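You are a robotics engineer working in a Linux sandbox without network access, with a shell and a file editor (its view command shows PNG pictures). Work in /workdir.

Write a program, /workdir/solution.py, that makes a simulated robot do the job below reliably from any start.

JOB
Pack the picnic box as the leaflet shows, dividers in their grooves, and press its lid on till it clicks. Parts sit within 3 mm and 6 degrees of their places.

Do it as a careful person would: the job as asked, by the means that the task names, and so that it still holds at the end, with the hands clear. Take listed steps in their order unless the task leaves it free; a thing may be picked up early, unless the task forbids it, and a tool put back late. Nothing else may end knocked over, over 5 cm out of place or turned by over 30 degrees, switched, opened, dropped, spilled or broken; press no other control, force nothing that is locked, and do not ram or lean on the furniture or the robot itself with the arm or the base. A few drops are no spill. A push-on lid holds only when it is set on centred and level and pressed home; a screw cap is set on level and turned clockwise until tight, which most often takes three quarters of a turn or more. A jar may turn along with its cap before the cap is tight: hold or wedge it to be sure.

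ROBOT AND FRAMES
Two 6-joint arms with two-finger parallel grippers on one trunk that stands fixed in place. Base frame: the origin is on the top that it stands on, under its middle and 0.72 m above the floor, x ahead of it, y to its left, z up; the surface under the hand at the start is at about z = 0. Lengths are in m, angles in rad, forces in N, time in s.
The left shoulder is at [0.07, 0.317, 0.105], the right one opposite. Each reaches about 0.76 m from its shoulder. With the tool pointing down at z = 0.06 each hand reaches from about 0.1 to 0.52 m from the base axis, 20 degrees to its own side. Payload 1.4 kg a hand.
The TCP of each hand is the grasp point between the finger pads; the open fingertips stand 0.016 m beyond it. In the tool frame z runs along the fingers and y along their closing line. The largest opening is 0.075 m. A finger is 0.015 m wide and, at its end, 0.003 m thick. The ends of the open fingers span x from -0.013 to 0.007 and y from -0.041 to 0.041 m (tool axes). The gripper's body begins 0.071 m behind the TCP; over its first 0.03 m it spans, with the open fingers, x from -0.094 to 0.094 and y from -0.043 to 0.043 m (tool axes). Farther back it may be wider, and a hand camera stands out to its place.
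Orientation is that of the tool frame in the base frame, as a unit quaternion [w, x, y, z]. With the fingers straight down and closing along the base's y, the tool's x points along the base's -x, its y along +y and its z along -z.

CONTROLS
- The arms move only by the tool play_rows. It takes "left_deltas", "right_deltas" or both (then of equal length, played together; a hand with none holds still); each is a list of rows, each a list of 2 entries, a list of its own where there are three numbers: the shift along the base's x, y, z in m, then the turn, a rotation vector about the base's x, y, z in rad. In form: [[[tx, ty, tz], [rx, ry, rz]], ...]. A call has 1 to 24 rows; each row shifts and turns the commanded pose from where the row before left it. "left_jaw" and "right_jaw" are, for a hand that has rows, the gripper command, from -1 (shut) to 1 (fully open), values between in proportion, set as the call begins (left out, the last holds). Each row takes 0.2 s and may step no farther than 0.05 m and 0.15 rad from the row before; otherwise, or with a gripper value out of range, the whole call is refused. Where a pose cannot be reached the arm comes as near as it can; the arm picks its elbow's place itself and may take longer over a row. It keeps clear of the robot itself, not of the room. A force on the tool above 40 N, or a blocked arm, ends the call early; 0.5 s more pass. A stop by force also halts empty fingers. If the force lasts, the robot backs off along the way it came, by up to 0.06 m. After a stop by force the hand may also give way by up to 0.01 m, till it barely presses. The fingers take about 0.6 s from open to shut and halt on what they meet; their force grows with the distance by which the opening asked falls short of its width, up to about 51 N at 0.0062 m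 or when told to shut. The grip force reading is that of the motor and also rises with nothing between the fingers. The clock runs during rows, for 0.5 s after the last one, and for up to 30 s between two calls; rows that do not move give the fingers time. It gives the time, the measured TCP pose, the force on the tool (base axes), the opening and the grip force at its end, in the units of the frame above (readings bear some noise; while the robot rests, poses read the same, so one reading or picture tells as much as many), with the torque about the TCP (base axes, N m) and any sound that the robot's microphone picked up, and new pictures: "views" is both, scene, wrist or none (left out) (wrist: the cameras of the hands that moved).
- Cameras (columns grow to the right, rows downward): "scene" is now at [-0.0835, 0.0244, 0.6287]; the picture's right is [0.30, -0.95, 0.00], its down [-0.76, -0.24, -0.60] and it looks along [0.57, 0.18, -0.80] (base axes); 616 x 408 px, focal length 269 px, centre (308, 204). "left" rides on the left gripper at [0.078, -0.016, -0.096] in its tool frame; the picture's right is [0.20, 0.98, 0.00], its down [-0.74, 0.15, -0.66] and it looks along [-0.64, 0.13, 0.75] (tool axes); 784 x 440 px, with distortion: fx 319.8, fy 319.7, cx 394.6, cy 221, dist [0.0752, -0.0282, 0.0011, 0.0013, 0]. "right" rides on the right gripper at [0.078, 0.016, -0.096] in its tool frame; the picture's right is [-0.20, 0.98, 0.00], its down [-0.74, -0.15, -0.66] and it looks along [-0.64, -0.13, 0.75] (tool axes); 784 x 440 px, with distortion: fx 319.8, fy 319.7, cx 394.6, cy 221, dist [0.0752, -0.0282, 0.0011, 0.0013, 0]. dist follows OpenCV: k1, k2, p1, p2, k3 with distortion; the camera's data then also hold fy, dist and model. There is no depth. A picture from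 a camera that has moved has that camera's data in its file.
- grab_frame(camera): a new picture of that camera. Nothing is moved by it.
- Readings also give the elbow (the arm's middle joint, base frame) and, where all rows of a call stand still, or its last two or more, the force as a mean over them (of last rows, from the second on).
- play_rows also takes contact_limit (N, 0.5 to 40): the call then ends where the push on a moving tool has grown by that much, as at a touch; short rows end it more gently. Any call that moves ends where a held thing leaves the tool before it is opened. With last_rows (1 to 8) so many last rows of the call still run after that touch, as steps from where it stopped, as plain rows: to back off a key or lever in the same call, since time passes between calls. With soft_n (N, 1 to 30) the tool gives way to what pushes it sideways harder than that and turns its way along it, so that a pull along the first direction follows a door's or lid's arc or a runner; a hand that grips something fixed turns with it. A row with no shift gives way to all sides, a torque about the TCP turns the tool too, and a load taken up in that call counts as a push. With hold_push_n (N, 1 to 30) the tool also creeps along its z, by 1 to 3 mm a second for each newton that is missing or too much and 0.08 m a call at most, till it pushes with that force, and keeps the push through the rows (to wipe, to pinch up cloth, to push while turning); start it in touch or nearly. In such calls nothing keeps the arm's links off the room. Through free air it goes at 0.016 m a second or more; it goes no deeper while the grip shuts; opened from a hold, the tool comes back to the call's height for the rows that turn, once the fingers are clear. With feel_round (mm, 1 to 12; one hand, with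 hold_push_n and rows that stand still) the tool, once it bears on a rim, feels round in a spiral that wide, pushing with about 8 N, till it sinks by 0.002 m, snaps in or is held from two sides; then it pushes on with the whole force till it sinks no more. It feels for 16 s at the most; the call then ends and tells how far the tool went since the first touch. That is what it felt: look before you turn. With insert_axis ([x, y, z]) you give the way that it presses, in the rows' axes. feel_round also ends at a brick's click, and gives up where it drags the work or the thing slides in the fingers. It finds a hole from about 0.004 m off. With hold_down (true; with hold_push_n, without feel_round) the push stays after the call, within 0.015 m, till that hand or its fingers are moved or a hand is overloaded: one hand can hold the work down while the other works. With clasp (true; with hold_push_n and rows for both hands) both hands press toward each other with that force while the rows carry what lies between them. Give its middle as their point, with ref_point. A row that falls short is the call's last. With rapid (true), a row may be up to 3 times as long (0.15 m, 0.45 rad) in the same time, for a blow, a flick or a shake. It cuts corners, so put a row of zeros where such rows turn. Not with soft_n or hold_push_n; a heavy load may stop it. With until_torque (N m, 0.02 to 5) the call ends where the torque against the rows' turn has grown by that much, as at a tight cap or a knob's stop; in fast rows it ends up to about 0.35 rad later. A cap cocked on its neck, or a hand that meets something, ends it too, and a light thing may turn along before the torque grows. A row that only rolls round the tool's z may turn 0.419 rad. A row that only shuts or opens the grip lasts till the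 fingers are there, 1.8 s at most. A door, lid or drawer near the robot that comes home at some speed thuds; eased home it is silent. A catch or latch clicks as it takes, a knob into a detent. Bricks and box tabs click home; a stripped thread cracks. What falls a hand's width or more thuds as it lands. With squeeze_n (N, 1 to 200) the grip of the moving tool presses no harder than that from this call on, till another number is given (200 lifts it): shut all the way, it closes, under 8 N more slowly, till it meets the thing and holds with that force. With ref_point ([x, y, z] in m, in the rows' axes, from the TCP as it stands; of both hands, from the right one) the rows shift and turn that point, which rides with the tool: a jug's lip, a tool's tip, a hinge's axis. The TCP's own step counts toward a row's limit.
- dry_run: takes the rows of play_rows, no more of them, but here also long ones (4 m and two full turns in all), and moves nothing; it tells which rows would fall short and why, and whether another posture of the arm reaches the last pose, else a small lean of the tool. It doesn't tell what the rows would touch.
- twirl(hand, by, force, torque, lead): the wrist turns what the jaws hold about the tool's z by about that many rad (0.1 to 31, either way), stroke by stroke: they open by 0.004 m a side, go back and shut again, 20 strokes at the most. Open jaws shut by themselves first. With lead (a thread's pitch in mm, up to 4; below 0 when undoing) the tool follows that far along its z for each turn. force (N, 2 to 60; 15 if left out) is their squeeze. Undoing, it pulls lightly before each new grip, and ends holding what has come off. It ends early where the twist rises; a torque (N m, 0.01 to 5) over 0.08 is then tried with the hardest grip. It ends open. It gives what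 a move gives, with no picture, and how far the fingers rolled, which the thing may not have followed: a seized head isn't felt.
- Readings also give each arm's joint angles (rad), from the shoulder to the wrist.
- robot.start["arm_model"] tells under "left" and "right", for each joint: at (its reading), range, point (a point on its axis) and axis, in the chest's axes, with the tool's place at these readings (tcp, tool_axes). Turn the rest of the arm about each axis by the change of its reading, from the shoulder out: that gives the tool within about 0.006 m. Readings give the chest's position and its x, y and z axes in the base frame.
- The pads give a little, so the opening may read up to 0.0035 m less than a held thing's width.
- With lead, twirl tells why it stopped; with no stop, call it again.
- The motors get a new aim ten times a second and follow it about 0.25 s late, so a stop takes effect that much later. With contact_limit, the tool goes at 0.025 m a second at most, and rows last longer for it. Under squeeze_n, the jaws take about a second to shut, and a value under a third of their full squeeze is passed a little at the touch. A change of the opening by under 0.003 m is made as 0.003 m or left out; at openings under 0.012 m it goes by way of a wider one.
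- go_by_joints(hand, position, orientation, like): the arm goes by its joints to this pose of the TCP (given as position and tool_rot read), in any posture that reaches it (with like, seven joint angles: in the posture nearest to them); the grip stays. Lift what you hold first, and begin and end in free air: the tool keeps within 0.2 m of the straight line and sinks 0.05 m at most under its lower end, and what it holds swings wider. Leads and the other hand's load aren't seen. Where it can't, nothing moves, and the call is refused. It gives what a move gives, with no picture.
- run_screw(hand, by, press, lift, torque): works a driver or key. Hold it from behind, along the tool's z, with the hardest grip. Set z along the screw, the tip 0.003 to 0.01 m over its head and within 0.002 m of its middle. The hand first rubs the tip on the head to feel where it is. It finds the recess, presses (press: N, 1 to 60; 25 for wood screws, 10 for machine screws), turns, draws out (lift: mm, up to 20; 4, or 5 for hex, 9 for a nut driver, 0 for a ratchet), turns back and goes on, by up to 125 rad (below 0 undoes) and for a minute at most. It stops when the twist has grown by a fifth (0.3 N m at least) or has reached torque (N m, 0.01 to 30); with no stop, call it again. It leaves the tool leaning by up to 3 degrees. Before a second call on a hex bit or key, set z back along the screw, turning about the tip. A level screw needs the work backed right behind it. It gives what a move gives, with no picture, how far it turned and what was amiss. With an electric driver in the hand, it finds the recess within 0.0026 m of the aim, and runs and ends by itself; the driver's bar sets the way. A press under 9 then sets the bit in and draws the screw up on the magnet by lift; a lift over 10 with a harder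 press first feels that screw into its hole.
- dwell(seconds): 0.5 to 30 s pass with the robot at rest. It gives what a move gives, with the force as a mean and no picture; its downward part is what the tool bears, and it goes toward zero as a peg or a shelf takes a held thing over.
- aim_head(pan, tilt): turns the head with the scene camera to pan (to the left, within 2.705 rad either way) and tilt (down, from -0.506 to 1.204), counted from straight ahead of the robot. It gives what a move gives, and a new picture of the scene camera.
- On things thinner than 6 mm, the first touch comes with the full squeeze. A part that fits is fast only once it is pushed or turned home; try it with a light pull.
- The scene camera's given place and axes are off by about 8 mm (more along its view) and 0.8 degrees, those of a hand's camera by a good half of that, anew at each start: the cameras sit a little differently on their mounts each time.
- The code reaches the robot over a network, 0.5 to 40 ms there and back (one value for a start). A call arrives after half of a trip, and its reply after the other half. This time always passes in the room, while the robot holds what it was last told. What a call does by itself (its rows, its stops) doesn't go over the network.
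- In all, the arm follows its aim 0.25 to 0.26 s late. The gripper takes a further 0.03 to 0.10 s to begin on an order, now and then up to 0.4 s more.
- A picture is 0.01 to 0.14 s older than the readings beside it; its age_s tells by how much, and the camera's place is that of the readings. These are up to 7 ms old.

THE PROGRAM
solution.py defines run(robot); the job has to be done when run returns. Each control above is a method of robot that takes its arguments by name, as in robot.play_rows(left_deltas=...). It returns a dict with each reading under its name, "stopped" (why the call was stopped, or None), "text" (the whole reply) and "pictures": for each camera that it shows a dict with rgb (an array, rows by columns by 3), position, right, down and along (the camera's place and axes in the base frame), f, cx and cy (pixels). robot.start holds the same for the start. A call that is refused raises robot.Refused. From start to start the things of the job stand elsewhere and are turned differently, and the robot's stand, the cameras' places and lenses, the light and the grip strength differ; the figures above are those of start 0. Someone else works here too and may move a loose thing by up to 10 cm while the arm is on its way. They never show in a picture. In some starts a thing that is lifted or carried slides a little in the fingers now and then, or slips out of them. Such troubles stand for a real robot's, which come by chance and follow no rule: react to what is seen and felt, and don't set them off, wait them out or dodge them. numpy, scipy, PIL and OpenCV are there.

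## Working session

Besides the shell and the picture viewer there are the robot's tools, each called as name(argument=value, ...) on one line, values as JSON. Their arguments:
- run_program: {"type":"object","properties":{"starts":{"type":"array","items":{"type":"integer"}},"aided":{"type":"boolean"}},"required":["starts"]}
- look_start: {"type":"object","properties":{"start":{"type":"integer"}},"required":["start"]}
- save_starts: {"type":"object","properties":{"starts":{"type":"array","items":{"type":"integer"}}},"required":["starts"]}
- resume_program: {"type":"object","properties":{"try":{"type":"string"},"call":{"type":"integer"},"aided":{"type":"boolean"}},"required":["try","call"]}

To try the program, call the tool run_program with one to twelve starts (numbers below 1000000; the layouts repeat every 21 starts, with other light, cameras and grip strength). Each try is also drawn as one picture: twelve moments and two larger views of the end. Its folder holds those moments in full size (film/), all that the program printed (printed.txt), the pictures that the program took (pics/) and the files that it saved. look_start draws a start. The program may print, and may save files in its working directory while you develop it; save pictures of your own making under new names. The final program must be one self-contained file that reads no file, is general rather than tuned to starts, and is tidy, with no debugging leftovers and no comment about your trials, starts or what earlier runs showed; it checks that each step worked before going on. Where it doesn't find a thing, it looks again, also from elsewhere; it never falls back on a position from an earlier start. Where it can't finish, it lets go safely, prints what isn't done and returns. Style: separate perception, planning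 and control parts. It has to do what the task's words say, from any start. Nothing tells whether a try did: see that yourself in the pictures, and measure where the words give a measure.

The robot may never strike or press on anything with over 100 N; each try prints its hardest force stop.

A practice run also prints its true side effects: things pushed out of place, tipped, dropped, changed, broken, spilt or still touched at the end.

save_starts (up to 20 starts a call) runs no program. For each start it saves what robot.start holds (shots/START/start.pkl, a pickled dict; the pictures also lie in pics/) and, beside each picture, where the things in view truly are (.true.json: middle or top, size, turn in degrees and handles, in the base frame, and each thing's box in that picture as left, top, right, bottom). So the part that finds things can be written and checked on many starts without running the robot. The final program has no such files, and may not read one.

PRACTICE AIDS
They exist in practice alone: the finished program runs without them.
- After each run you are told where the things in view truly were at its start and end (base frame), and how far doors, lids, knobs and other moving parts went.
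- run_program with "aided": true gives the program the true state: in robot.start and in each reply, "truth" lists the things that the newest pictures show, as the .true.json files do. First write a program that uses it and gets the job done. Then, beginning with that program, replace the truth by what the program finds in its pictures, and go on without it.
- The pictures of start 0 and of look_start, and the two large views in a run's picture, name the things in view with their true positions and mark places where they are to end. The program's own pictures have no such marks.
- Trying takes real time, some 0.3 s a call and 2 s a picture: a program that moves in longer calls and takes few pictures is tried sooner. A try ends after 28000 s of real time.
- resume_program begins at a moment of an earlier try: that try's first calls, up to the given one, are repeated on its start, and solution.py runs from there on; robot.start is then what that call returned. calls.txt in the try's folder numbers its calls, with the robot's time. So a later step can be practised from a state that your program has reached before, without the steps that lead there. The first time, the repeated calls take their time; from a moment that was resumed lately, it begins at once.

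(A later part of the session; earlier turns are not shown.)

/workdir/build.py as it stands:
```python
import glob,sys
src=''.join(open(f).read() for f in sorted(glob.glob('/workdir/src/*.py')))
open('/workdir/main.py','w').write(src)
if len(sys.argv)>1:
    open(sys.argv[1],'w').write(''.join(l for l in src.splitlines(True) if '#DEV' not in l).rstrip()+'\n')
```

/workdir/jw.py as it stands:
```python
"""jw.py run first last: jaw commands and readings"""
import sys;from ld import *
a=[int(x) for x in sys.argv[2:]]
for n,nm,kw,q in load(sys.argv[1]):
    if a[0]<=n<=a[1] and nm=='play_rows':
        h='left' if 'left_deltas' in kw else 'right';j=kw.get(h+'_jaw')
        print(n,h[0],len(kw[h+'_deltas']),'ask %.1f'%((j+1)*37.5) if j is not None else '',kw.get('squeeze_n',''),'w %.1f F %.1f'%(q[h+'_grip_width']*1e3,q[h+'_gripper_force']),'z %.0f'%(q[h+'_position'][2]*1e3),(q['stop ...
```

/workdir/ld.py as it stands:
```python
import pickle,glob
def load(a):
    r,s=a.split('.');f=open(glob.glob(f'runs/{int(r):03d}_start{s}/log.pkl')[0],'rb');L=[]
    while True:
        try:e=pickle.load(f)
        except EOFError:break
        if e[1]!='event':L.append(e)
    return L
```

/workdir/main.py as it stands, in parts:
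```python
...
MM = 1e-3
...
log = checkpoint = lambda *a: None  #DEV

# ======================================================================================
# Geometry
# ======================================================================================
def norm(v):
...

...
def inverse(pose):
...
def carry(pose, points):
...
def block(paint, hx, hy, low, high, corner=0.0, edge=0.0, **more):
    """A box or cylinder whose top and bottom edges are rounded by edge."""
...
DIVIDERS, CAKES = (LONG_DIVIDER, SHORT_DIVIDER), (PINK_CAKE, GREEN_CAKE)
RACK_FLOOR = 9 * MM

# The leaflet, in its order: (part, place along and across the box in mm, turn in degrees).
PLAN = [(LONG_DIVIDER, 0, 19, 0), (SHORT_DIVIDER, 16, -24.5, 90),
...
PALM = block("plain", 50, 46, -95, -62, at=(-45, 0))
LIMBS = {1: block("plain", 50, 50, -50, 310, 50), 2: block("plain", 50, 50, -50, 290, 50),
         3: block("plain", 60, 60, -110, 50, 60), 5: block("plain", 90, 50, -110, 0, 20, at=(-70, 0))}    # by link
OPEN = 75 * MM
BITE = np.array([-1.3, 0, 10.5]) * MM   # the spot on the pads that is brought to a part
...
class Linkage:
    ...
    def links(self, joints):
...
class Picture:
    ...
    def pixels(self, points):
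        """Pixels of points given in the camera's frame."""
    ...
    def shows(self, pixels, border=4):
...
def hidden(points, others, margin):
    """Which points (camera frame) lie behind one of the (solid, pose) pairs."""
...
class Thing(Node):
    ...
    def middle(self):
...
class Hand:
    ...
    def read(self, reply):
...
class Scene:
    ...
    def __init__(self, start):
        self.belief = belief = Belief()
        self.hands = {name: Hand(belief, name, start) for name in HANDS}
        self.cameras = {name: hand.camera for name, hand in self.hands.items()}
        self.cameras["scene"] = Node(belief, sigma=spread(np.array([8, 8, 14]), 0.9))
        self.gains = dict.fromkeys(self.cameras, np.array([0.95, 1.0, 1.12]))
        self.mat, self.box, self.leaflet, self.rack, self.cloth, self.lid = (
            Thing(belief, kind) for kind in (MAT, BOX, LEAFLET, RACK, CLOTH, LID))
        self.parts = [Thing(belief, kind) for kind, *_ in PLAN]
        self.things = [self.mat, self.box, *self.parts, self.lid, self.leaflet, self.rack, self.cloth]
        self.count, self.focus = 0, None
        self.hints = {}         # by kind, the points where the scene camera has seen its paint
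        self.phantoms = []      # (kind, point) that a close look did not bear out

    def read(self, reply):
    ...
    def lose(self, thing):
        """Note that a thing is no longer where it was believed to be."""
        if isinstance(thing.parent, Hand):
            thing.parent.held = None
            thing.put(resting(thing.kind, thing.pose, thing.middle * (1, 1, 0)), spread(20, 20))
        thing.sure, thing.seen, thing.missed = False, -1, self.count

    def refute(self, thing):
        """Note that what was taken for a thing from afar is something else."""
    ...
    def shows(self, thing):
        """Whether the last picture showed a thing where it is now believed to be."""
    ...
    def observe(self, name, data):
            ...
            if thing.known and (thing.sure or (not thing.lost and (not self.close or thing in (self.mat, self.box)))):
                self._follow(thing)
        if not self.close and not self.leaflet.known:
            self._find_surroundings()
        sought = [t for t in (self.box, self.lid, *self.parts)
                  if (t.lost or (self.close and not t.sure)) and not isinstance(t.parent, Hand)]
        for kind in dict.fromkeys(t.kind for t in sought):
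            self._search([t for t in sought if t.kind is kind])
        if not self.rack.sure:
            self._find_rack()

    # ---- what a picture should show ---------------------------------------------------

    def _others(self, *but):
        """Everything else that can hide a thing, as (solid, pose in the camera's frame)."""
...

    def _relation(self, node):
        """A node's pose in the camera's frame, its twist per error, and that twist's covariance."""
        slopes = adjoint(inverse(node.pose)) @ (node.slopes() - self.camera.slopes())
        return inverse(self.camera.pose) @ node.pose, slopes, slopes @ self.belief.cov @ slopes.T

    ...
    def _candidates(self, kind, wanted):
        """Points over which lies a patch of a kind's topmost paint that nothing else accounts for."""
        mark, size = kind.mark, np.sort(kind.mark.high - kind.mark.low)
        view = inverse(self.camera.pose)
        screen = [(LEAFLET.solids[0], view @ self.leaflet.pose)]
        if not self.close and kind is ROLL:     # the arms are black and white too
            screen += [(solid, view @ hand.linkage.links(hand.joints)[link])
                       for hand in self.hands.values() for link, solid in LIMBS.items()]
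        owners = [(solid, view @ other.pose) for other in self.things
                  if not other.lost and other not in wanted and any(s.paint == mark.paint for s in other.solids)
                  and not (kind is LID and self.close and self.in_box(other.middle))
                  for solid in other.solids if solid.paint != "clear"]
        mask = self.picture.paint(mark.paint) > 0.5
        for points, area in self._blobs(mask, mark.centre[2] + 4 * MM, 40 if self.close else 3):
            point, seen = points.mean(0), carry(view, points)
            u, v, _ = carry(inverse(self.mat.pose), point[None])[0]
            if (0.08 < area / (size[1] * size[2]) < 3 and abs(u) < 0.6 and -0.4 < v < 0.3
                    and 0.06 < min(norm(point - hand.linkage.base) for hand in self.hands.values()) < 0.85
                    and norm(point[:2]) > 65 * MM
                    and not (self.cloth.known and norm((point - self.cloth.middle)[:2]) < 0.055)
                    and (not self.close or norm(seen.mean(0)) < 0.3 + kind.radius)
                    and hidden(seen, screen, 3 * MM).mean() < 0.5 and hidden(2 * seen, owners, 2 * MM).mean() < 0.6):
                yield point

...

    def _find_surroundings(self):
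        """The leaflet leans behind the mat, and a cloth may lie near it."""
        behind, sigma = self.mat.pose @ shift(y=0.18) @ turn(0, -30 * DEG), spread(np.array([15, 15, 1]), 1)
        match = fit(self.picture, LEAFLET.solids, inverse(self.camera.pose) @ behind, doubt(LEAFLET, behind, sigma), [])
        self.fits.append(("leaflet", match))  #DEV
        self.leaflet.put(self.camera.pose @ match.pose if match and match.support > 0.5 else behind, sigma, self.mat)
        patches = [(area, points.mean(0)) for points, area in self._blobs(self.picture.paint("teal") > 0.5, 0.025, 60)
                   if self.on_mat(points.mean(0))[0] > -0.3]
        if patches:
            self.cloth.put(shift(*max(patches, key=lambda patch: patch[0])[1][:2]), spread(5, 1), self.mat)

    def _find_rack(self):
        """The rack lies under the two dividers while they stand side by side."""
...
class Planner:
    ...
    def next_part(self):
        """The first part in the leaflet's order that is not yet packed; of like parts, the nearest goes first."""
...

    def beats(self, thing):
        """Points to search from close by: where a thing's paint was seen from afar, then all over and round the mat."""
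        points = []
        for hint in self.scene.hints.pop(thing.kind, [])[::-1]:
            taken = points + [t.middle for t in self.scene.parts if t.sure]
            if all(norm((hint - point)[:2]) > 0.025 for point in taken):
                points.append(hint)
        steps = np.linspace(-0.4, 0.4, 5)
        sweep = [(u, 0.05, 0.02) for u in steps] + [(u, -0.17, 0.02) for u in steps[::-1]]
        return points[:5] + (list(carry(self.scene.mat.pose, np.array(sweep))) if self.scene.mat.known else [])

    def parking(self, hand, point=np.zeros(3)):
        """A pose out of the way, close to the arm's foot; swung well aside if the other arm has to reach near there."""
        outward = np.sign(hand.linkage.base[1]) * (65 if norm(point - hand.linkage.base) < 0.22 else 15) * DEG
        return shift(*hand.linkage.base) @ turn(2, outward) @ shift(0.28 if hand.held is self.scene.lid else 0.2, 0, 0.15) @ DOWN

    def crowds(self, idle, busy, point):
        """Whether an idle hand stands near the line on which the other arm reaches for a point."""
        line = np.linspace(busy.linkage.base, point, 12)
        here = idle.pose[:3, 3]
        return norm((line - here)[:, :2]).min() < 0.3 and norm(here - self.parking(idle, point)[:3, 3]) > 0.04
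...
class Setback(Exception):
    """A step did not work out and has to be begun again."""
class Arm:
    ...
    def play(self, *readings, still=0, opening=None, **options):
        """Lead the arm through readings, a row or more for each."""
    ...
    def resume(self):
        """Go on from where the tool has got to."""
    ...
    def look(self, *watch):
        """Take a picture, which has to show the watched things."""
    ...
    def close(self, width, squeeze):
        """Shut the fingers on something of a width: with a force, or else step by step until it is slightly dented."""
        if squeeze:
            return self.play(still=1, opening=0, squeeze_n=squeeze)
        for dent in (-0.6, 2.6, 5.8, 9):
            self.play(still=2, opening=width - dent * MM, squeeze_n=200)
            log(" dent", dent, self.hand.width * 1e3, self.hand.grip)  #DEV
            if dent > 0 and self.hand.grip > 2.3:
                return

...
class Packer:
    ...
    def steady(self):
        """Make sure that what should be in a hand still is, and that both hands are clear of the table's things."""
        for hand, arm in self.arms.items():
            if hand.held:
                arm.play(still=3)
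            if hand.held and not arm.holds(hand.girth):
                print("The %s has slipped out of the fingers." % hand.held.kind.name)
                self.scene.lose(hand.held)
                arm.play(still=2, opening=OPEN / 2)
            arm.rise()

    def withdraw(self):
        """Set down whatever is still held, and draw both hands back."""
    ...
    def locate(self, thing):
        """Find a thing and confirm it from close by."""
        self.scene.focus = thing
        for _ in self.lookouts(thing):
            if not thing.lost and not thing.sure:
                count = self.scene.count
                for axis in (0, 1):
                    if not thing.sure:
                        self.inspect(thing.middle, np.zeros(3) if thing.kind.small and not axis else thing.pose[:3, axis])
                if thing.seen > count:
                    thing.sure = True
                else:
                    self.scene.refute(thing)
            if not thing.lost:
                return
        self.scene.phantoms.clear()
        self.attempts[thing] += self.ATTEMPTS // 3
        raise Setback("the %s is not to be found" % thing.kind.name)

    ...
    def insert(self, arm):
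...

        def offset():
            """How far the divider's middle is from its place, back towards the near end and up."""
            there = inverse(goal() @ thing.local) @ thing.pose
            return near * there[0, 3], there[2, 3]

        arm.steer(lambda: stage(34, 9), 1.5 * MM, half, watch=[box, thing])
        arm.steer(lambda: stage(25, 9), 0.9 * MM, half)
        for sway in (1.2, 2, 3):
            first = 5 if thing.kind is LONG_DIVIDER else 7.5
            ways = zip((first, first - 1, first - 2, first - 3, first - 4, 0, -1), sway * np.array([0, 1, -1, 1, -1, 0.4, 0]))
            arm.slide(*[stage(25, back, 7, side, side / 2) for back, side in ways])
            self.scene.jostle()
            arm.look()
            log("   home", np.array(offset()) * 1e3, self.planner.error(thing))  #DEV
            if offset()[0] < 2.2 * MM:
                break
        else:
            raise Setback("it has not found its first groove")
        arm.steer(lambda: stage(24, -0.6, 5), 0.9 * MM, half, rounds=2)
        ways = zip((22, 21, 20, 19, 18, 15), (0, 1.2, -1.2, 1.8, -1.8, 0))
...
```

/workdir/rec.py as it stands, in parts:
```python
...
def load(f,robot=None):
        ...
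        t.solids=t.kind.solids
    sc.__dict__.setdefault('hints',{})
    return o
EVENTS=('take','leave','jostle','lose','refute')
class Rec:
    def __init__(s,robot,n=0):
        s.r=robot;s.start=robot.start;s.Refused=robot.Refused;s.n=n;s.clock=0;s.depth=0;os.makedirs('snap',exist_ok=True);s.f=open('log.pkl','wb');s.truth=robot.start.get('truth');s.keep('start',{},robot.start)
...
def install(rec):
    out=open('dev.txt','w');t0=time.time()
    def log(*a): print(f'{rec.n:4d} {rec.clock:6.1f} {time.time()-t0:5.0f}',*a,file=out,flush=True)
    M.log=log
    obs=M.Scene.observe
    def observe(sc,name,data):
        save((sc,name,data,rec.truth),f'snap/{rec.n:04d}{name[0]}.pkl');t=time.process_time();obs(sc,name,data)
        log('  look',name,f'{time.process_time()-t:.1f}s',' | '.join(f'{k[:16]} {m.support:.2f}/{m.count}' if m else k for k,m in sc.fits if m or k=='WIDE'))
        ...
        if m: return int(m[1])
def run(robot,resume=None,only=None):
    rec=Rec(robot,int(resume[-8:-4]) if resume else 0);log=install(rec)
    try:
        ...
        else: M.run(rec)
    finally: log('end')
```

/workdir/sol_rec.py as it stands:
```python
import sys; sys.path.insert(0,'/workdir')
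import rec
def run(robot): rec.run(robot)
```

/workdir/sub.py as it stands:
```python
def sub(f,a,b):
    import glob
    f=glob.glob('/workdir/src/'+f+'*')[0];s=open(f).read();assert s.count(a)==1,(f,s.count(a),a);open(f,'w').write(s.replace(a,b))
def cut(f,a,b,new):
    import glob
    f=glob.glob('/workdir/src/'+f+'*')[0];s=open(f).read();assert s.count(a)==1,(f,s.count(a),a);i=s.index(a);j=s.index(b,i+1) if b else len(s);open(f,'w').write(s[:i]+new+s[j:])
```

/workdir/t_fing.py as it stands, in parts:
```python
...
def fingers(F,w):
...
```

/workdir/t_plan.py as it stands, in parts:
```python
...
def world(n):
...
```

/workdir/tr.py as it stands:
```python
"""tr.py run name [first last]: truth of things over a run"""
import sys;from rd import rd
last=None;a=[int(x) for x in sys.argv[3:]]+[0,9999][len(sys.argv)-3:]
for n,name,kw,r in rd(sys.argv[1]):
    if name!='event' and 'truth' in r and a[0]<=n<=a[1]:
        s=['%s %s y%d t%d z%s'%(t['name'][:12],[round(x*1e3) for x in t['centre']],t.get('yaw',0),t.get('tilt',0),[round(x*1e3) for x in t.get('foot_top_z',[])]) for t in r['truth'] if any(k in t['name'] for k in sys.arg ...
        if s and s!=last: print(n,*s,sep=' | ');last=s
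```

```bash
cd /workdir && cat > a.py <<'E'
from t_plan import *
P=[]
for n in range(21):
    sc=world(n)
    P+=[carry(inverse(sc.mat.pose),t.middle[None])[0] for t in sc.parts if t.known]
P=np.array(P);print(np.percentile(P[:,:2],[0,2,10,50,90,98,100],axis=0).T*1e3)
E
python3 a.py 2>&1 | tail -5
cat > e.py <<'E'
from sub import *
# gentle closing
cut('f','        for dent in (-0.6, 2.6, 5.8, 9):','# ======================================================================================\n# Control: the job','''        for dent in (-0.6, 3.2, 6.3, 9.4):
            with contextlib.suppress(Setback):      # food that gives is easily mistaken for food that has gone
                self.play(still=2, opening=width - dent * MM, squeeze_n=200)
            log(" dent", dent, self.hand.width * 1e3, self.hand.grip)  #DEV
            if dent > 0 and (self.hand.grip > 1.2 or self.holds(width)):
                return

    def holds(self, width):
        """Whether the fingers bear on something of about this width."""
        forces = [self.hand.grip]
        while np.mean(forces) < 1.2 and len(forces) < 3:
            with contextlib.suppress(Setback):
                self.play(still=1)
            forces.append(self.hand.grip)
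        log(" holds", self.hand.width * 1e3, width * 1e3, forces)  #DEV
        return np.mean(forces) > 0.5 and 0.5 * width < self.hand.width < 1.2 * width + 3 * MM


''')
sub('f','''            if hand.held:
                arm.play(still=3)
            if hand.held and not arm.holds(hand.girth):
                print("The %s has slipped out of the fingers." % hand.held.kind.name)
                self.scene.lose(hand.held)
                arm.play(still=2, opening=OPEN / 2)
''','''            if hand.held:
                arm.play(still=3)
            if hand.held and not arm.holds(hand.girth):
                arm.look()
                if not self.scene.shows(hand.held) or hand.held.kind.squeeze:
                    print("The %s has slipped out of the fingers." % hand.held.kind.name)
                    self.scene.lose(hand.held)
                    arm.play(still=2, opening=min(hand.girth + 20 * MM, OPEN))
''')
sub('f','''        for sway in (1.2, 2, 3):''','''        for sway, home in ((1.2, 2.2), (2, 2.8), (3, 3.4)):''')
sub('f','''            if offset()[0] < 2.2 * MM:''','''            if offset()[0] < home * MM:''')
# like parts
sub('f','''                    self.scene.refute(thing)
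''','''                    self.scene.refute(thing)
                    if thing.kind.small and self.planner.next_part() is not thing:
                        raise Setback("it was something else")
''')
sub('f','''        self.scene.phantoms.clear()
''','''        self.scene.phantoms.clear()
        self.scene.unsearched[:] = 1
''')
# coverage search
sub('b','''LIMBS = {1: block("plain", 50, 50, -50, 310, 50), 2: block("plain", 50, 50, -50, 290, 50),
         3: block("plain", 60, 60, -110, 50, 60), 5: block("plain", 90, 50, -110, 0, 20, at=(-70, 0))}    # by link
''','''LIMBS = [(1, block("plain", 33, 33, -50, 200, 33)), (1, block("plain", 50, 50, 170, 310, 50)),       # (link, piece)
         (2, block("plain", 50, 50, -50, 290, 50)), (3, block("plain", 60, 60, -110, 50, 60)),
         (5, block("plain", 90, 50, -110, 0, 20, at=(-70, 0)))]
''')
sub('b','''RACK_FLOOR = 9 * MM
''','''RACK_FLOOR = 9 * MM
AROUND_MAT = np.mgrid[-0.51:0.52:0.03, -0.33:0.13:0.03, 0.02:0.03].reshape(3, -1).T     # where parts are looked for
''')
sub('d','''        self.phantoms = []  ''','''        self.unsearched = np.ones(len(AROUND_MAT))      # the odds that a missing thing has been overlooked there
        self.phantoms = []  ''')
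sub('d','''        thing.sure, thing.seen, thing.missed = False, -1, self.count
''','''        if thing.sure:
            self.unsearched = 1 + 9.0 * (norm(carry(self.mat.pose, AROUND_MAT) - thing.middle) < 0.13)
        thing.sure, thing.seen, thing.missed = False, -1, self.count
''')
sub('d','''        if not self.rack.sure:
            self._find_rack()
''','''        if not self.rack.sure:
            self._find_rack()
        if self.focus and self.focus.lost:
            self._note_searched()
''')
sub('d','''    def _relation(self, node):''','''    def _limbs(self):
        view = inverse(self.camera.pose)
        return [(solid, view @ hand.linkage.links(hand.joints)[link]) for hand in self.hands.values() for link, solid in LIMBS]

    def _relation(self, node):''')
sub('d','''            screen += [(solid, view @ hand.linkage.links(hand.joints)[link])
                       for hand in self.hands.values() for link, solid in LIMBS.items()]
''','''            screen += self._limbs()
''')
sub('d','''    def _find_surroundings(self):''','''    def _note_searched(self):
        points = carry(inverse(self.camera.pose) @ self.mat.pose, AROUND_MAT)
        shown = self.picture.shows(self.picture.pixels(points), 25) & (points[:, 2] > 0)
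        shown &= ~hidden(points, self._others() + ([] if self.close else self._limbs()), 10 * MM)
        self.unsearched[shown] *= np.where(norm(points[shown]) < 0.28, 0.1, 1) if self.close else 0.65

    def _find_surroundings(self):''')
cut('e','    def beats(self, thing):','    def parking(','''    def beats(self, thing):
        """Points to search from close by: where a thing's paint was seen from afar, then where least has been seen."""
        scene, points = self.scene, []
        for hint in scene.hints.pop(thing.kind, [])[::-1]:
            taken = points + [t.middle for t in scene.parts if t.sure]
            if all(norm((hint - point)[:2]) > 0.025 for point in taken):
                points.append(hint)
        near = norm(AROUND_MAT[:, None] - AROUND_MAT) < 0.08
        for k in range(18 * scene.mat.known):
            if k % 2 and points:
                yield points.pop(0)
                continue
            cells = carry(scene.mat.pose, AROUND_MAT)
            reach = np.min([norm(cells - hand.linkage.base) for hand in self.hands], 0)
            odds = scene.unsearched * (reach > 0.08) * (reach < 0.78) * (norm(cells) > 0.08)
            best = (odds * (near @ odds)).argmax()
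            scene.unsearched[near[best]] *= 0.4
            yield cells[best]

''')
E
python3 e.py && python3 build.py && cp sol_rec.py solution.py && python3 smoke.py | tail -3
```

```text
[[-420.73 -408.14 -305.61  200.82  363.56  425.42  428.51]
 [-302.64 -265.17 -234.44  -98.29   95.46  167.53  177.48]]
smoke ok
```

```bash
cd /workdir && cat > e.py <<'E'
from sub import *
sub('b','np.mgrid[-0.51:0.52:0.03, -0.33:0.13:0.03, 0.02:0.03]','np.mgrid[-0.45:0.46:0.03, -0.3:0.19:0.03, 0.02:0.03]')
s=open('rec.py').read()
s=s.replace("""    def log(*a): print(f'{rec.n:4d} {rec.clock:6.1f} {time.time()-t0:5.0f}',*a,file=out,flush=True)
""","""    def log(*a):
        print(f'{rec.n:4d} {rec.clock:6.1f} {time.time()-t0:5.0f}',*a,file=out,flush=True)
        rec.setbacks+=a[0]=='SETBACK'
        if a[0]=='=== ' and (rec.setbacks>=rec.limit or rec.n>rec.calls): raise Abort
""")
s=s.replace("class Rec:\n","class Abort(Exception): pass\nclass Rec:\n    setbacks=0;limit=99;calls=99999\n")
s=s.replace("def run(robot,resume=None,only=None):\n    rec=Rec(robot,int(resume[-8:-4]) if resume else 0);","def run(robot,resume=None,only=None,limit=9,calls=900):\n    rec=Rec(robot,int(resume[-8:-4]) if resume else 0);rec.limit=limit;rec.calls=calls;")
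s=s.replace("    finally: log('end')","    except Abort: print('ABORT')\n    finally: log('end')")
s=s.replace("sc.__dict__.setdefault('hints',{})","sc.__dict__.setdefault('hints',{});sc.__dict__.setdefault('unsearched',np.ones(len(M.AROUND_MAT)))")
open('rec.py','w').write(s)
E
python3 e.py && python3 build.py && python3 smoke.py | tail -3
```

```text
smoke ok
```

run_program(starts=[5,14,1], aided=true)

```text
start 5: the program ran to its end; ended at 757 s after 565 calls; force stops 0; side effects: picnic roll1 broken; picture: runs/022_start5/film.png
truly, at the start (base frame, m): seaweed rice roll middle [0.221, 0.355, 0.021], turned 28.0 degrees; long divider middle [0.445, -0.325, 0.026], turned -90.0 degrees; short divider middle [0.405, -0.325, 0.026], turned -90.0 degrees; sauce bottle middle [0.498, -0.394, 0.026], turned -116.0 degrees; seaweed rice roll middle [0.184, 0.224, 0.018], turned 80.0 degrees; seaweed rice roll middle [0.255, 0.21, 0.021], turned -90.0 degrees; seaweed rice roll middle [0.141, 0.006, 0.015], turned -156.0 degrees; fluted cup middle [0.092, 0.073, 0.011], turned 175.0 degrees; rice cake middle [0.214, -0.232, 0.022], turned -10.0 degrees; fluted cup middle [0.105, -0.114, 0.011], turned -135.0 degrees; rice cake middle [0.219, -0.304, 0.022], turned -40.0 degrees; omelette slice middle [0.331, -0.309, 0.021], turned 21.0 degrees; omelette slice middle [0.315, -0.445, 0.018], turned 162.0 degrees; snap lid middle [0.385, 0.24, 0.031], turned -90.0 degrees; picnic box middle [0.36, -0.102, 0.019], turned -90.0 degrees; picnic lunch kit board middle [0.35, -0.03, 0.009], turned -90.0 degrees
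truly, at the end (base frame, m): seaweed rice roll middle [0.403, -0.169, 0.025], turned 32.0 degrees; long divider middle [0.378, -0.104, 0.027], turned 90.0 degrees; short divider middle [0.335, -0.12, 0.027], turned 0.0 degrees; sauce bottle middle [0.498, -0.394, 0.026], turned -116.0 degrees; seaweed rice roll middle [0.402, -0.039, 0.025], turned -168.0 degrees; seaweed rice roll middle [0.404, -0.083, 0.025], turned 173.0 degrees; seaweed rice roll middle [0.404, -0.127, 0.025], turned -175.0 degrees; fluted cup middle [0.338, -0.046, 0.03], turned 3.0 degrees; rice cake middle [0.336, -0.029, 0.026], turned 19.0 degrees; fluted cup middle [0.334, -0.09, 0.021], turned -74.0 degrees; rice cake middle [0.219, -0.304, 0.022], turned -40.0 degrees; omelette slice middle [0.331, -0.309, 0.021], turned 21.0 degrees; omelette slice middle [0.315, -0.446, 0.018], turned 163.0 degrees; snap lid middle [0.385, 0.24, 0.031], turned -90.0 degrees; teal class t-shirt middle [0.303, 0.534, 0.032], its own corners (two of the hem, then the upper outer ends) [[0.224, 0.53, 0.001], [0.296, 0.538, 0.001], [0.352, 0.436, 0.001], [0.248, 0.611, 0.001]], the middle of its top edge [0.387, 0.512, 0.005], 21% lying open; picnic box middle [0.36, -0.104, 0.019], turned -90.0 degrees
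Setback with the roll: it is not seen in the fingers
The roll has slipped out of the fingers.
Setback with the blue cup: the blue cup is not where it was
Setback with the pink cake: the arm does not reach there
Setback with the pink cake: the pink cake is not to be found
Setback with the pink cake: the pink cake is not to be found
Not done: pink cake, green cake, omelette, omelette, bottle, lid

start 14: the program ran to its end; ended at 775 s after 633 calls; force stops 0; side effects: picnic roll3 broken; picnic cake2 broken; picture: runs/022_start14/film.png
truly, at the start (base frame, m): long divider middle [0.297, 0.021, 0.026], turned -135.0 degrees; short divider middle [0.269, 0.049, 0.026], turned -135.0 degrees; sauce bottle middle [0.163, 0.071, 0.026], turned -135.0 degrees; seaweed rice roll middle [0.639, 0.64, 0.021], turned -82.0 degrees; seaweed rice roll middle [0.541, 0.534, 0.021], turned -135.0 degrees; seaweed rice roll middle [0.395, 0.447, 0.021], turned -108.0 degrees; fluted cup middle [0.324, 0.386, 0.017], turned 139.0 degrees; rice cake middle [0.188, 0.286, 0.016], turned -16.0 degrees; fluted cup middle [0.261, 0.346, 0.015], turned -66.0 degrees; rice cake middle [0.105, 0.151, 0.022], turned -165.0 degrees; omelette slice middle [0.162, -0.001, 0.019], turned 73.0 degrees; omelette slice middle [0.238, 0.116, 0.021], turned 90.0 degrees; snap lid middle [0.654, 0.463, 0.031], turned -135.0 degrees; flags drawer middle [0.437, -0.414, 0.042], slid to 0.0 (shut 0.0, open 0.22); candles drawer middle [0.437, -0.414, -0.098], slid to 0.0 (shut 0.0, open 0.22); picnic lunch kit board middle [0.438, 0.297, 0.009], turned -135.0 degrees
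truly, at the end (base frame, m): seaweed rice roll middle [0.378, 0.164, 0.025], turned 35.0 degrees; long divider middle [0.405, 0.225, 0.027], turned -135.0 degrees; short divider middle [0.363, 0.245, 0.027], turned 135.0 degrees; sauce bottle middle [0.163, 0.071, 0.026], turned -135.0 degrees; seaweed rice roll middle [0.437, 0.223, 0.025], turned -116.0 degrees; seaweed rice roll middle [0.407, 0.193, 0.025], turned -141.0 degrees; seaweed rice roll middle [0.466, 0.252, 0.025], turned -169.0 degrees; fluted cup middle [0.418, 0.301, 0.021], turned 103.0 degrees; rice cake middle [0.418, 0.301, 0.029], turned -163.0 degrees; fluted cup middle [0.384, 0.265, 0.021], turned -146.0 degrees; rice cake middle [0.386, 0.266, 0.029], turned -68.0 degrees; omelette slice middle [0.334, 0.216, 0.025], turned -134.0 degrees; omelette slice middle [0.351, 0.233, 0.025], turned 45.0 degrees; snap lid middle [0.654, 0.463, 0.031], turned -135.0 degrees; flags drawer middle [0.437, -0.414, 0.042], slid to 0.0 (shut 0.0, open 0.22); teal class t-shirt middle [0.804, 0.729, 0.032], its own corners (two of the hem, then the upper outer ends) [[0.745, 0.782, 0.001], [0.802, 0.737, 0.001], [0.769, 0.625, 0.001], [0.82, 0.822, 0.001]], the middle of its top edge [0.848, 0.654, 0.005], 21% lying open
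truly, parts that move: flags drawer slides from 0 (shut) to 220 (open) mm: 0 at the start, 0 to 0 on the way, 0 at the end; candles drawer slides from 0 (shut) to 220 (open) mm: 0 at the start, 0 to 0 on the way, 0 at the end
Setback with the short divider: the hand does not get where it should
Setback with the roll: it was something else
Setback with the roll: the roll is not where it was
Setback with the green cake: the green cake is not where it was
Setback with the green cake: the green cake is not where it was
Setback with the green cake: the green cake is not where it was
Setback with the omelette: the omelette is not where it was
Setback with the omelette: the omelette is not to be found
Setback with the omelette: the omelette is not to be found
ABORT

start 1: the program ran to its end; ended at 313 s after 243 calls; force stops 0; side effects: none; picture: runs/022_start1/film.png
truly, at the start (base frame, m): seaweed rice roll middle [0.61, 0.596, 0.021], turned 89.0 degrees; long divider middle [0.297, 0.021, 0.026], turned -135.0 degrees; short divider middle [0.269, 0.049, 0.026], turned -135.0 degrees; sauce bottle middle [0.256, 0.08, 0.026], turned -147.0 degrees; seaweed rice roll middle [0.544, 0.695, 0.015], turned 108.0 degrees; seaweed rice roll middle [0.21, 0.397, 0.015], turned -78.0 degrees; seaweed rice roll middle [0.372, 0.492, 0.015], turned 126.0 degrees; fluted cup middle [0.402, 0.414, 0.017], turned -162.0 degrees; fluted cup middle [0.194, 0.203, 0.017], turned -78.0 degrees; rice cake middle [0.038, 0.128, 0.016], turned 38.0 degrees; omelette slice middle [0.179, 0.01, 0.021], turned -56.0 degrees; omelette slice middle [0.114, 0.019, 0.015], turned 149.0 degrees; snap lid middle [0.654, 0.463, 0.031], turned -135.0 degrees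; flags drawer middle [0.437, -0.414, 0.042], slid to 0.0 (shut 0.0, open 0.22); candles drawer middle [0.437, -0.414, -0.098], slid to 0.0 (shut 0.0, open 0.22); cake plate middle [0.556, -0.433, 0.176], turned -45.0 degrees
truly, at the end (base frame, m): seaweed rice roll middle [0.61, 0.596, 0.021], turned 89.0 degrees; long divider middle [0.406, 0.223, 0.027], turned 45.0 degrees; short divider middle [0.364, 0.243, 0.027], turned -45.0 degrees; sauce bottle middle [0.256, 0.08, 0.026], turned -147.0 degrees; seaweed rice roll middle [0.544, 0.695, 0.015], turned 108.0 degrees; seaweed rice roll middle [0.468, 0.252, 0.025], turned -119.0 degrees; seaweed rice roll middle [0.437, 0.223, 0.025], turned 55.0 degrees; fluted cup middle [0.454, 0.389, 0.017], turned -165.0 degrees; fluted cup middle [0.194, 0.203, 0.017], turned -78.0 degrees; rice cake middle [0.038, 0.128, 0.016], turned 38.0 degrees; omelette slice middle [0.179, 0.01, 0.021], turned -56.0 degrees; omelette slice middle [0.114, 0.019, 0.015], turned 149.0 degrees; snap lid middle [0.703, 0.415, 0.031], turned -126.0 degrees; flags drawer middle [0.437, -0.414, 0.042], slid to 0.0 (shut 0.0, open 0.22); teal class t-shirt middle [0.804, 0.729, 0.032], its own corners (two of the hem, then the upper outer ends) [[0.745, 0.782, 0.001], [0.802, 0.737, 0.001], [0.769, 0.625, 0.001], [0.82, 0.822, 0.001]], the middle of its top edge [0.848, 0.654, 0.005], 21% lying open; cupcake middle [0.532, -0.409, 0.192]
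truly, parts that move: flags drawer slides from 0 (shut) to 220 (open) mm: 0 at the start, 0 to 0 on the way, 0 at the end; candles drawer slides from 0 (shut) to 220 (open) mm: 0 at the start, 0 to 0 on the way, 0 at the end
Setback with the roll: the roll is not where it was
Setback with the roll: the roll is not where it was
Setback with the roll: it was something else
Setback with the roll: it was something else
Setback with the roll: the roll is not where it was
Setback with the roll: it was something else
Setback with the roll: the roll is not where it was
Setback with the roll: no grip reaches it
Setback with the roll: the roll is not where it was
ABORT
```

```bash
cd /workdir; python3 lg.py 22; python3 - <<'E'
from ld import *
for s in (5,14,1):
    out=[]
    for n,nm,kw,q in load(f'22.{s}'):
        if nm=='play_rows' and kw.get('squeeze_n')==200:
            h='left' if 'left_deltas' in kw else 'right';a=(kw[h+'_jaw']+1)*37.5
            out.append('%d:%.1f>%.1f/%.1f%s'%(n,a,q[h+'_grip_width']*1e3,q[h+'_gripper_force'],'!' if q['stopped'] else ''))
        if 'heard' in q: out.append(f'{n}:'+q['heard'])
    print(s,' '.join(out))
E
```

```text
## 1 | 0 box  | 6 LD l10° h1.4 =0.37 | 54 SD l10° h-0. =0.19 | 99 roll l10° =0.72[-2.1 0.3 0.2 0.3 0.2 -0.] | 123 roll l10° =0.48 | 146 roll l40° !the roll is not where it was+ | 172 roll !it was something else+ | 189 roll l40° !the roll is not where it was | 192 roll !it was something else | 200 roll l40° !the roll is not where it was | 206 roll l40° !no grip reaches it | 223 roll l41° !the roll is not where it was | 243 roll
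## 14 | 0 box  | 6 LD l0° h2.1 =0.73[0.9 2. -0.1 0.1 0. -0.] | 62 SD l0° !the hand does not get where it | 88 SD h-1. =0.32 | 124 roll !it was something else | 130 roll l11° =0.30 | 151 roll l15° !the roll is not where it was | 157 roll l53°> =aside | 187 roll l0° =0.14 | 212 roll l15° =0.15 | 236 roll l41° =0.33 | 263 BC l3° =0.24 | 283 RC l7° =0.72[-1.9 1. 0. -0. -0.1 0.] | 305 RC ok0.62 | 308 PC l2° =0.49 | 335 GC l1° !the GC is not where it was | 362 GC l13° !the GC is not where it was | 398 GC l6° !the GC is not where it was | 437 GC ok3.26 | 447 OM l14° =0.24 | 472 OM l10° !the OM is not where it was | 497 OM !the OM is not to be found+ | 633 OM
## 5 | 0 box  | 6 LD r10° h-0. =0.39 | 55 SD r10° h-1. =0.09 | 109 roll l18° =0.12 | 139 roll l1°> =aside | 158 roll l11°> =aside | 177 roll r20° =0.94[-2.7 0.6 0.3 0.2 0.4 0.] | 207 roll r1° =0.44 | 236 roll r1° =0.38 | 259 roll r1° !it is not seen in the fingers | 277 roll r1° =0.60 | 317 roll ok0.6 | 317 BC r8° !the BC is not where it was | 320 BC r10° =0.26 | 348 RC r1° =0.49 | 372 PC r14° =4.28[-2.7 -3.5 12.1 6.6 -6.9 -0.3] | 404 PC r6° !the arm does not reach there | 414 PC !the PC is not to be found+
5 124:36.4>36.0/0.0 125:32.6>32.2/2.0! 148:36.4>36.2/0.1 149:32.6>32.5/1.8! 167:36.4>36.5/0.0 168:32.6>32.8/1.4 189:36.4>36.2/0.1 190:32.6>32.5/1.6! 222:36.4>36.5/0.0 223:32.6>32.8/1.2! 245:36.4>36.8/0.1 246:32.6>31.6/1.7! 271:36.4>36.8/0.1 272:32.6>26.1/9.2! 302:36.4>36.2/0.1 303:32.6>32.2/0.4 306:29.5>29.0/2.4! 382:30.4>30.7/0.2 383:26.6>26.7/0.0 386:23.5>22.3/2.2!
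14 139:36.4>36.0/0.1 140:32.6>31.2/2.9 176:36.4>36.3/0.1 177:32.6>32.4/1.1! 196:36.4>36.6/0.0 197:32.6>31.5/2.3! 221:36.4>36.6/0.0 222:32.6>32.7/0.2! 225:29.5>28.2/2.7! 249:36.4>36.0/0.1 250:32.6>31.8/2.0! 317:30.4>30.6/0.0 318:26.6>26.7/0.5 344:30.4>30.6/0.0 345:26.6>26.1/0.3 348:23.5>23.7/0.1 351:20.4>19.8/3.1! 380:30.4>30.0/0.1 381:26.6>27.0/0.0 384:23.5>22.8/2.0 416:30.4>30.9/0.0 417:26.6>27.0/0.1 420:23.5>23.4/2.0! 456:42.8>42.3/0.0 457:39.0>37.8/1.8 481:42.8>42.9/0.1 482:39.0>37.2/2.5
1 108:36.4>36.7/0.1 109:32.6>32.7/1.7 132:36.4>36.7/0.0 133:32.6>30.8/2.9!
```

```bash
cd /workdir && python3 jw.py 22.5 262 304; awk '$1>=259 && $1<=304' runs/022_start5/dev.txt | grep -v "travel\|slide" | cut -c1-200; python3 tr.py 22.5 "roll" 259 304 | cut -c1-200 | sed 's/seaweed rice//g'
```

```text
262 r 17 ask 51.8  w 51.9 F 0.1 z 83  356.6
265 r 7 ask 51.8  w 51.9 F 0.0 z 59  359.5
267 r 6   w 51.9 F 0.1 z 41  361.6
269 r 5   w 51.9 F 0.1 z 42  363.4
271 r 2 ask 36.4 200 w 36.8 F 0.1 z 42  364.8
272 r 2 ask 32.6 200 w 26.1 F 9.2 z 42 stopped in row 2 (right hand): the held thing left 365.6
273 r 7   w 32.2 F 0.1 z 103  367.6
275 r 24   w 32.2 F 0.0 z 104  373.0
276 r 17   w 32.2 F 0.0 z 103  376.9
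278 r 3   w 32.2 F 0.1 z 103  378.5
279 r 1   w 32.2 F 0.1 z 103  379.2
280 r 1   w 32.2 F 0.2 z 103  379.9
282 r 2 ask 55.8  w 56.3 F 0.1 z 103  381.4
284 r 8   w 56.3 F 0.2 z 151  384.9
286 l 11   w 48.1 F 0.0 z 103  387.6
289 l 7   w 48.1 F 0.0 z 103  390.2
291 l 21   w 48.1 F 0.0 z 150  396.6
293 r 13 ask 51.8  w 52.2 F 0.0 z 87  399.8
296 r 7 ask 51.8  w 52.2 F 0.0 z 62  403.6
298 r 5 ask 51.8  w 52.2 F 0.1 z 61  406.0
300 r 6   w 52.2 F 0.2 z 44  408.4
302 r 2 ask 36.4 200 w 36.2 F 0.1 z 44  410.1
303 r 2 ask 32.6 200 w 32.2 F 0.4 z 44  411.0
304 r 1   w 32.2 F 0.6 z 44  411.8
 259  346.0   913   look right 0.3s fingers 0.89/175 | mat 1.00/151 | box 0.98/163 | long divider 0.93/135 | short divider 0.01/103 | roll 0.95/79 | omelette 0.93/45
 259  346.0   913 DONE roll 0.38 [ 0.6  0.9  0.3  0.3 -0.2  0. ]
 259  346.0   913 ===  roll
 259  346.0   913 PACKED roll 0.38
 259  346.0   913 ===  roll
 259  346.0   914 pick roll right [ 1.5 10. ] [239.9  30.3  20.9] tilt 1 True
 263  356.6   932   look right 0.2s fingers 0.95/170 | mat 1.00/178 | roll 0.95/83 | blue cup 0.95/57 | WIDE | red cup 0.94/80 | lid 0.97/97
 266  359.5   938   look right 0.3s fingers 0.95/170 | mat 1.00/163 | roll 0.93/95 | blue cup 0.88/60 | red cup 0.90/90 | lid 0.96/71
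 266  359.5   938    miss [ 1.9  1.   2.   4.  -0.3 -2.4]
 268  361.6   943   look right 0.3s fingers 0.95/170 | mat 1.00/150 | roll 0.91/102 | blue cup 0.83/46 | red cup 1.00/75 | lid 0.96/46
 268  361.6   943    miss [-0.2  1.6  1.2 -1.1  0.2  4.1]
 270  363.4   948   look right 0.2s fingers 0.94/170 | mat 1.00/149 | roll 0.91/102 | blue cup 0.83/47 | red cup 1.00/75 | lid 0.96/50
 270  363.4   948    miss [-0.5  0.4  0.9 -1.4  0.4  2.9]
 271  364.8   949  dent -0.6 36.8 0.1
 272  365.6   951 STOP stopped in row 2 (right hand): the held thing left the tool; the commanded pose is now the measured one [('stopped in row 2 (right hand)', 'the held thing left the tool; the com
 272  365.6   951  dent 3.2 26.1 9.2
 272  365.6   951  holds 26.1 35.8 [9.2]
 274  367.6   955 bring room 1.2402927939837562
 277  376.9   971   look right 0.4s fingers 0.93/169 | mat 1.00/146 | box 1.00/114 | long divider 0.99/94 | short divider 0.75/20 | roll 0.06/82 | omelette 1.00/45
 277  376.9   971 SETBACK it is not seen in the fingers
 277  376.9   971 ===  roll
 280  379.9   975  holds 32.2 35.8 [0.1, 0.1, 0.2]
 281  379.9   976   look right 0.3s fingers 0.92/169 | mat 1.00/146 | box 1.00/114 | long divider 0.99/94 | short divider 0.65/20 | roll 0.09/81 | omelette 1.00/45
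 283  382.4   981   look scene 0.3s roll found 1.47 1.00/63
 287  387.6   991   look left 0.6s fingers 0.95/171 | mat 1.00/190 | box 0.93/56 | long divider 0.82/40 | red cup 0.88/80 | lid 0.95/207 | roll found 1.14 0.66/73
 290  390.2   998   look left 0.6s fingers 0.96/171 | mat 0.99/172 | box 0.91/75 | long divider 0.97/37 | blue cup 0.79/123 | roll found 1.29 0.77/74
 290  390.2   999 pick roll right [ 1.6 10. ] [240.5  29.7  22.1] tilt 1 True
 294  399.8  1013   look right 0.8s fingers 0.94/170 | mat 0.99/133 | box 0.86/51 | long divider 0.96/23 | short divider 0.71/38 | roll 0.70/81 | red cup 0.91/80 | lid 0.98/98
 297  403.6  1022   look right 0.9s fingers 0.95/170 | mat 0.98/136 | box 0.65/55 | short divider 0.75/16 | roll 0.65/93 | red cup 0.87/87 | lid 0.96/84
 297  403.6  1022    miss [-3.4  0.4 -0.7  2.9  4.9  5.9]
 299  406.0  1028   look right 0.7s fingers 0.95/170 | mat 0.99/132 | box 0.66/56 | roll 0.65/91 | red cup 0.85/87 | lid 0.96/83
 299  406.0  1028    miss [ 2.6 -0.4  1.3 -0.8 -0.5 -0. ]
 301  408.4  1033   look right 0.5s fingers 0.95/170 | mat 0.99/135 | box 0.66/56 | roll 0.64/101 | red cup 0.89/81 | lid 0.85/46
 301  408.4  1033    miss [ 0.7 -0.  -0.4  0.  -1.   4.9]
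 302  410.1  1036  dent -0.6 36.2 0.1
 303  411.0  1038  dent 3.2 32.2 0.4
259 |  [230, 39, 21] y32 t0 z[6, 36] |  [402, -39, 25] y-168 t0 z[10, 40] |  [404, -83, 25] y173 t0 z[10, 40] |  [404, -127, 25] y-175 t0 z[10, 40]
272 |  [231, 39, 21] y28 t0 z[6, 36] |  [402, -39, 25] y-168 t0 z[10, 40] |  [404, -83, 25] y173 t0 z[10, 40] |  [404, -127, 25] y-175 t0 z[10, 40]
303 |  [229, 38, 21] y31 t0 z[6, 36] |  [402, -39, 25] y-168 t0 z[10, 40] |  [404, -83, 25] y173 t0 z[10, 40] |  [404, -127, 25] y-175 t0 z[10, 40]
```

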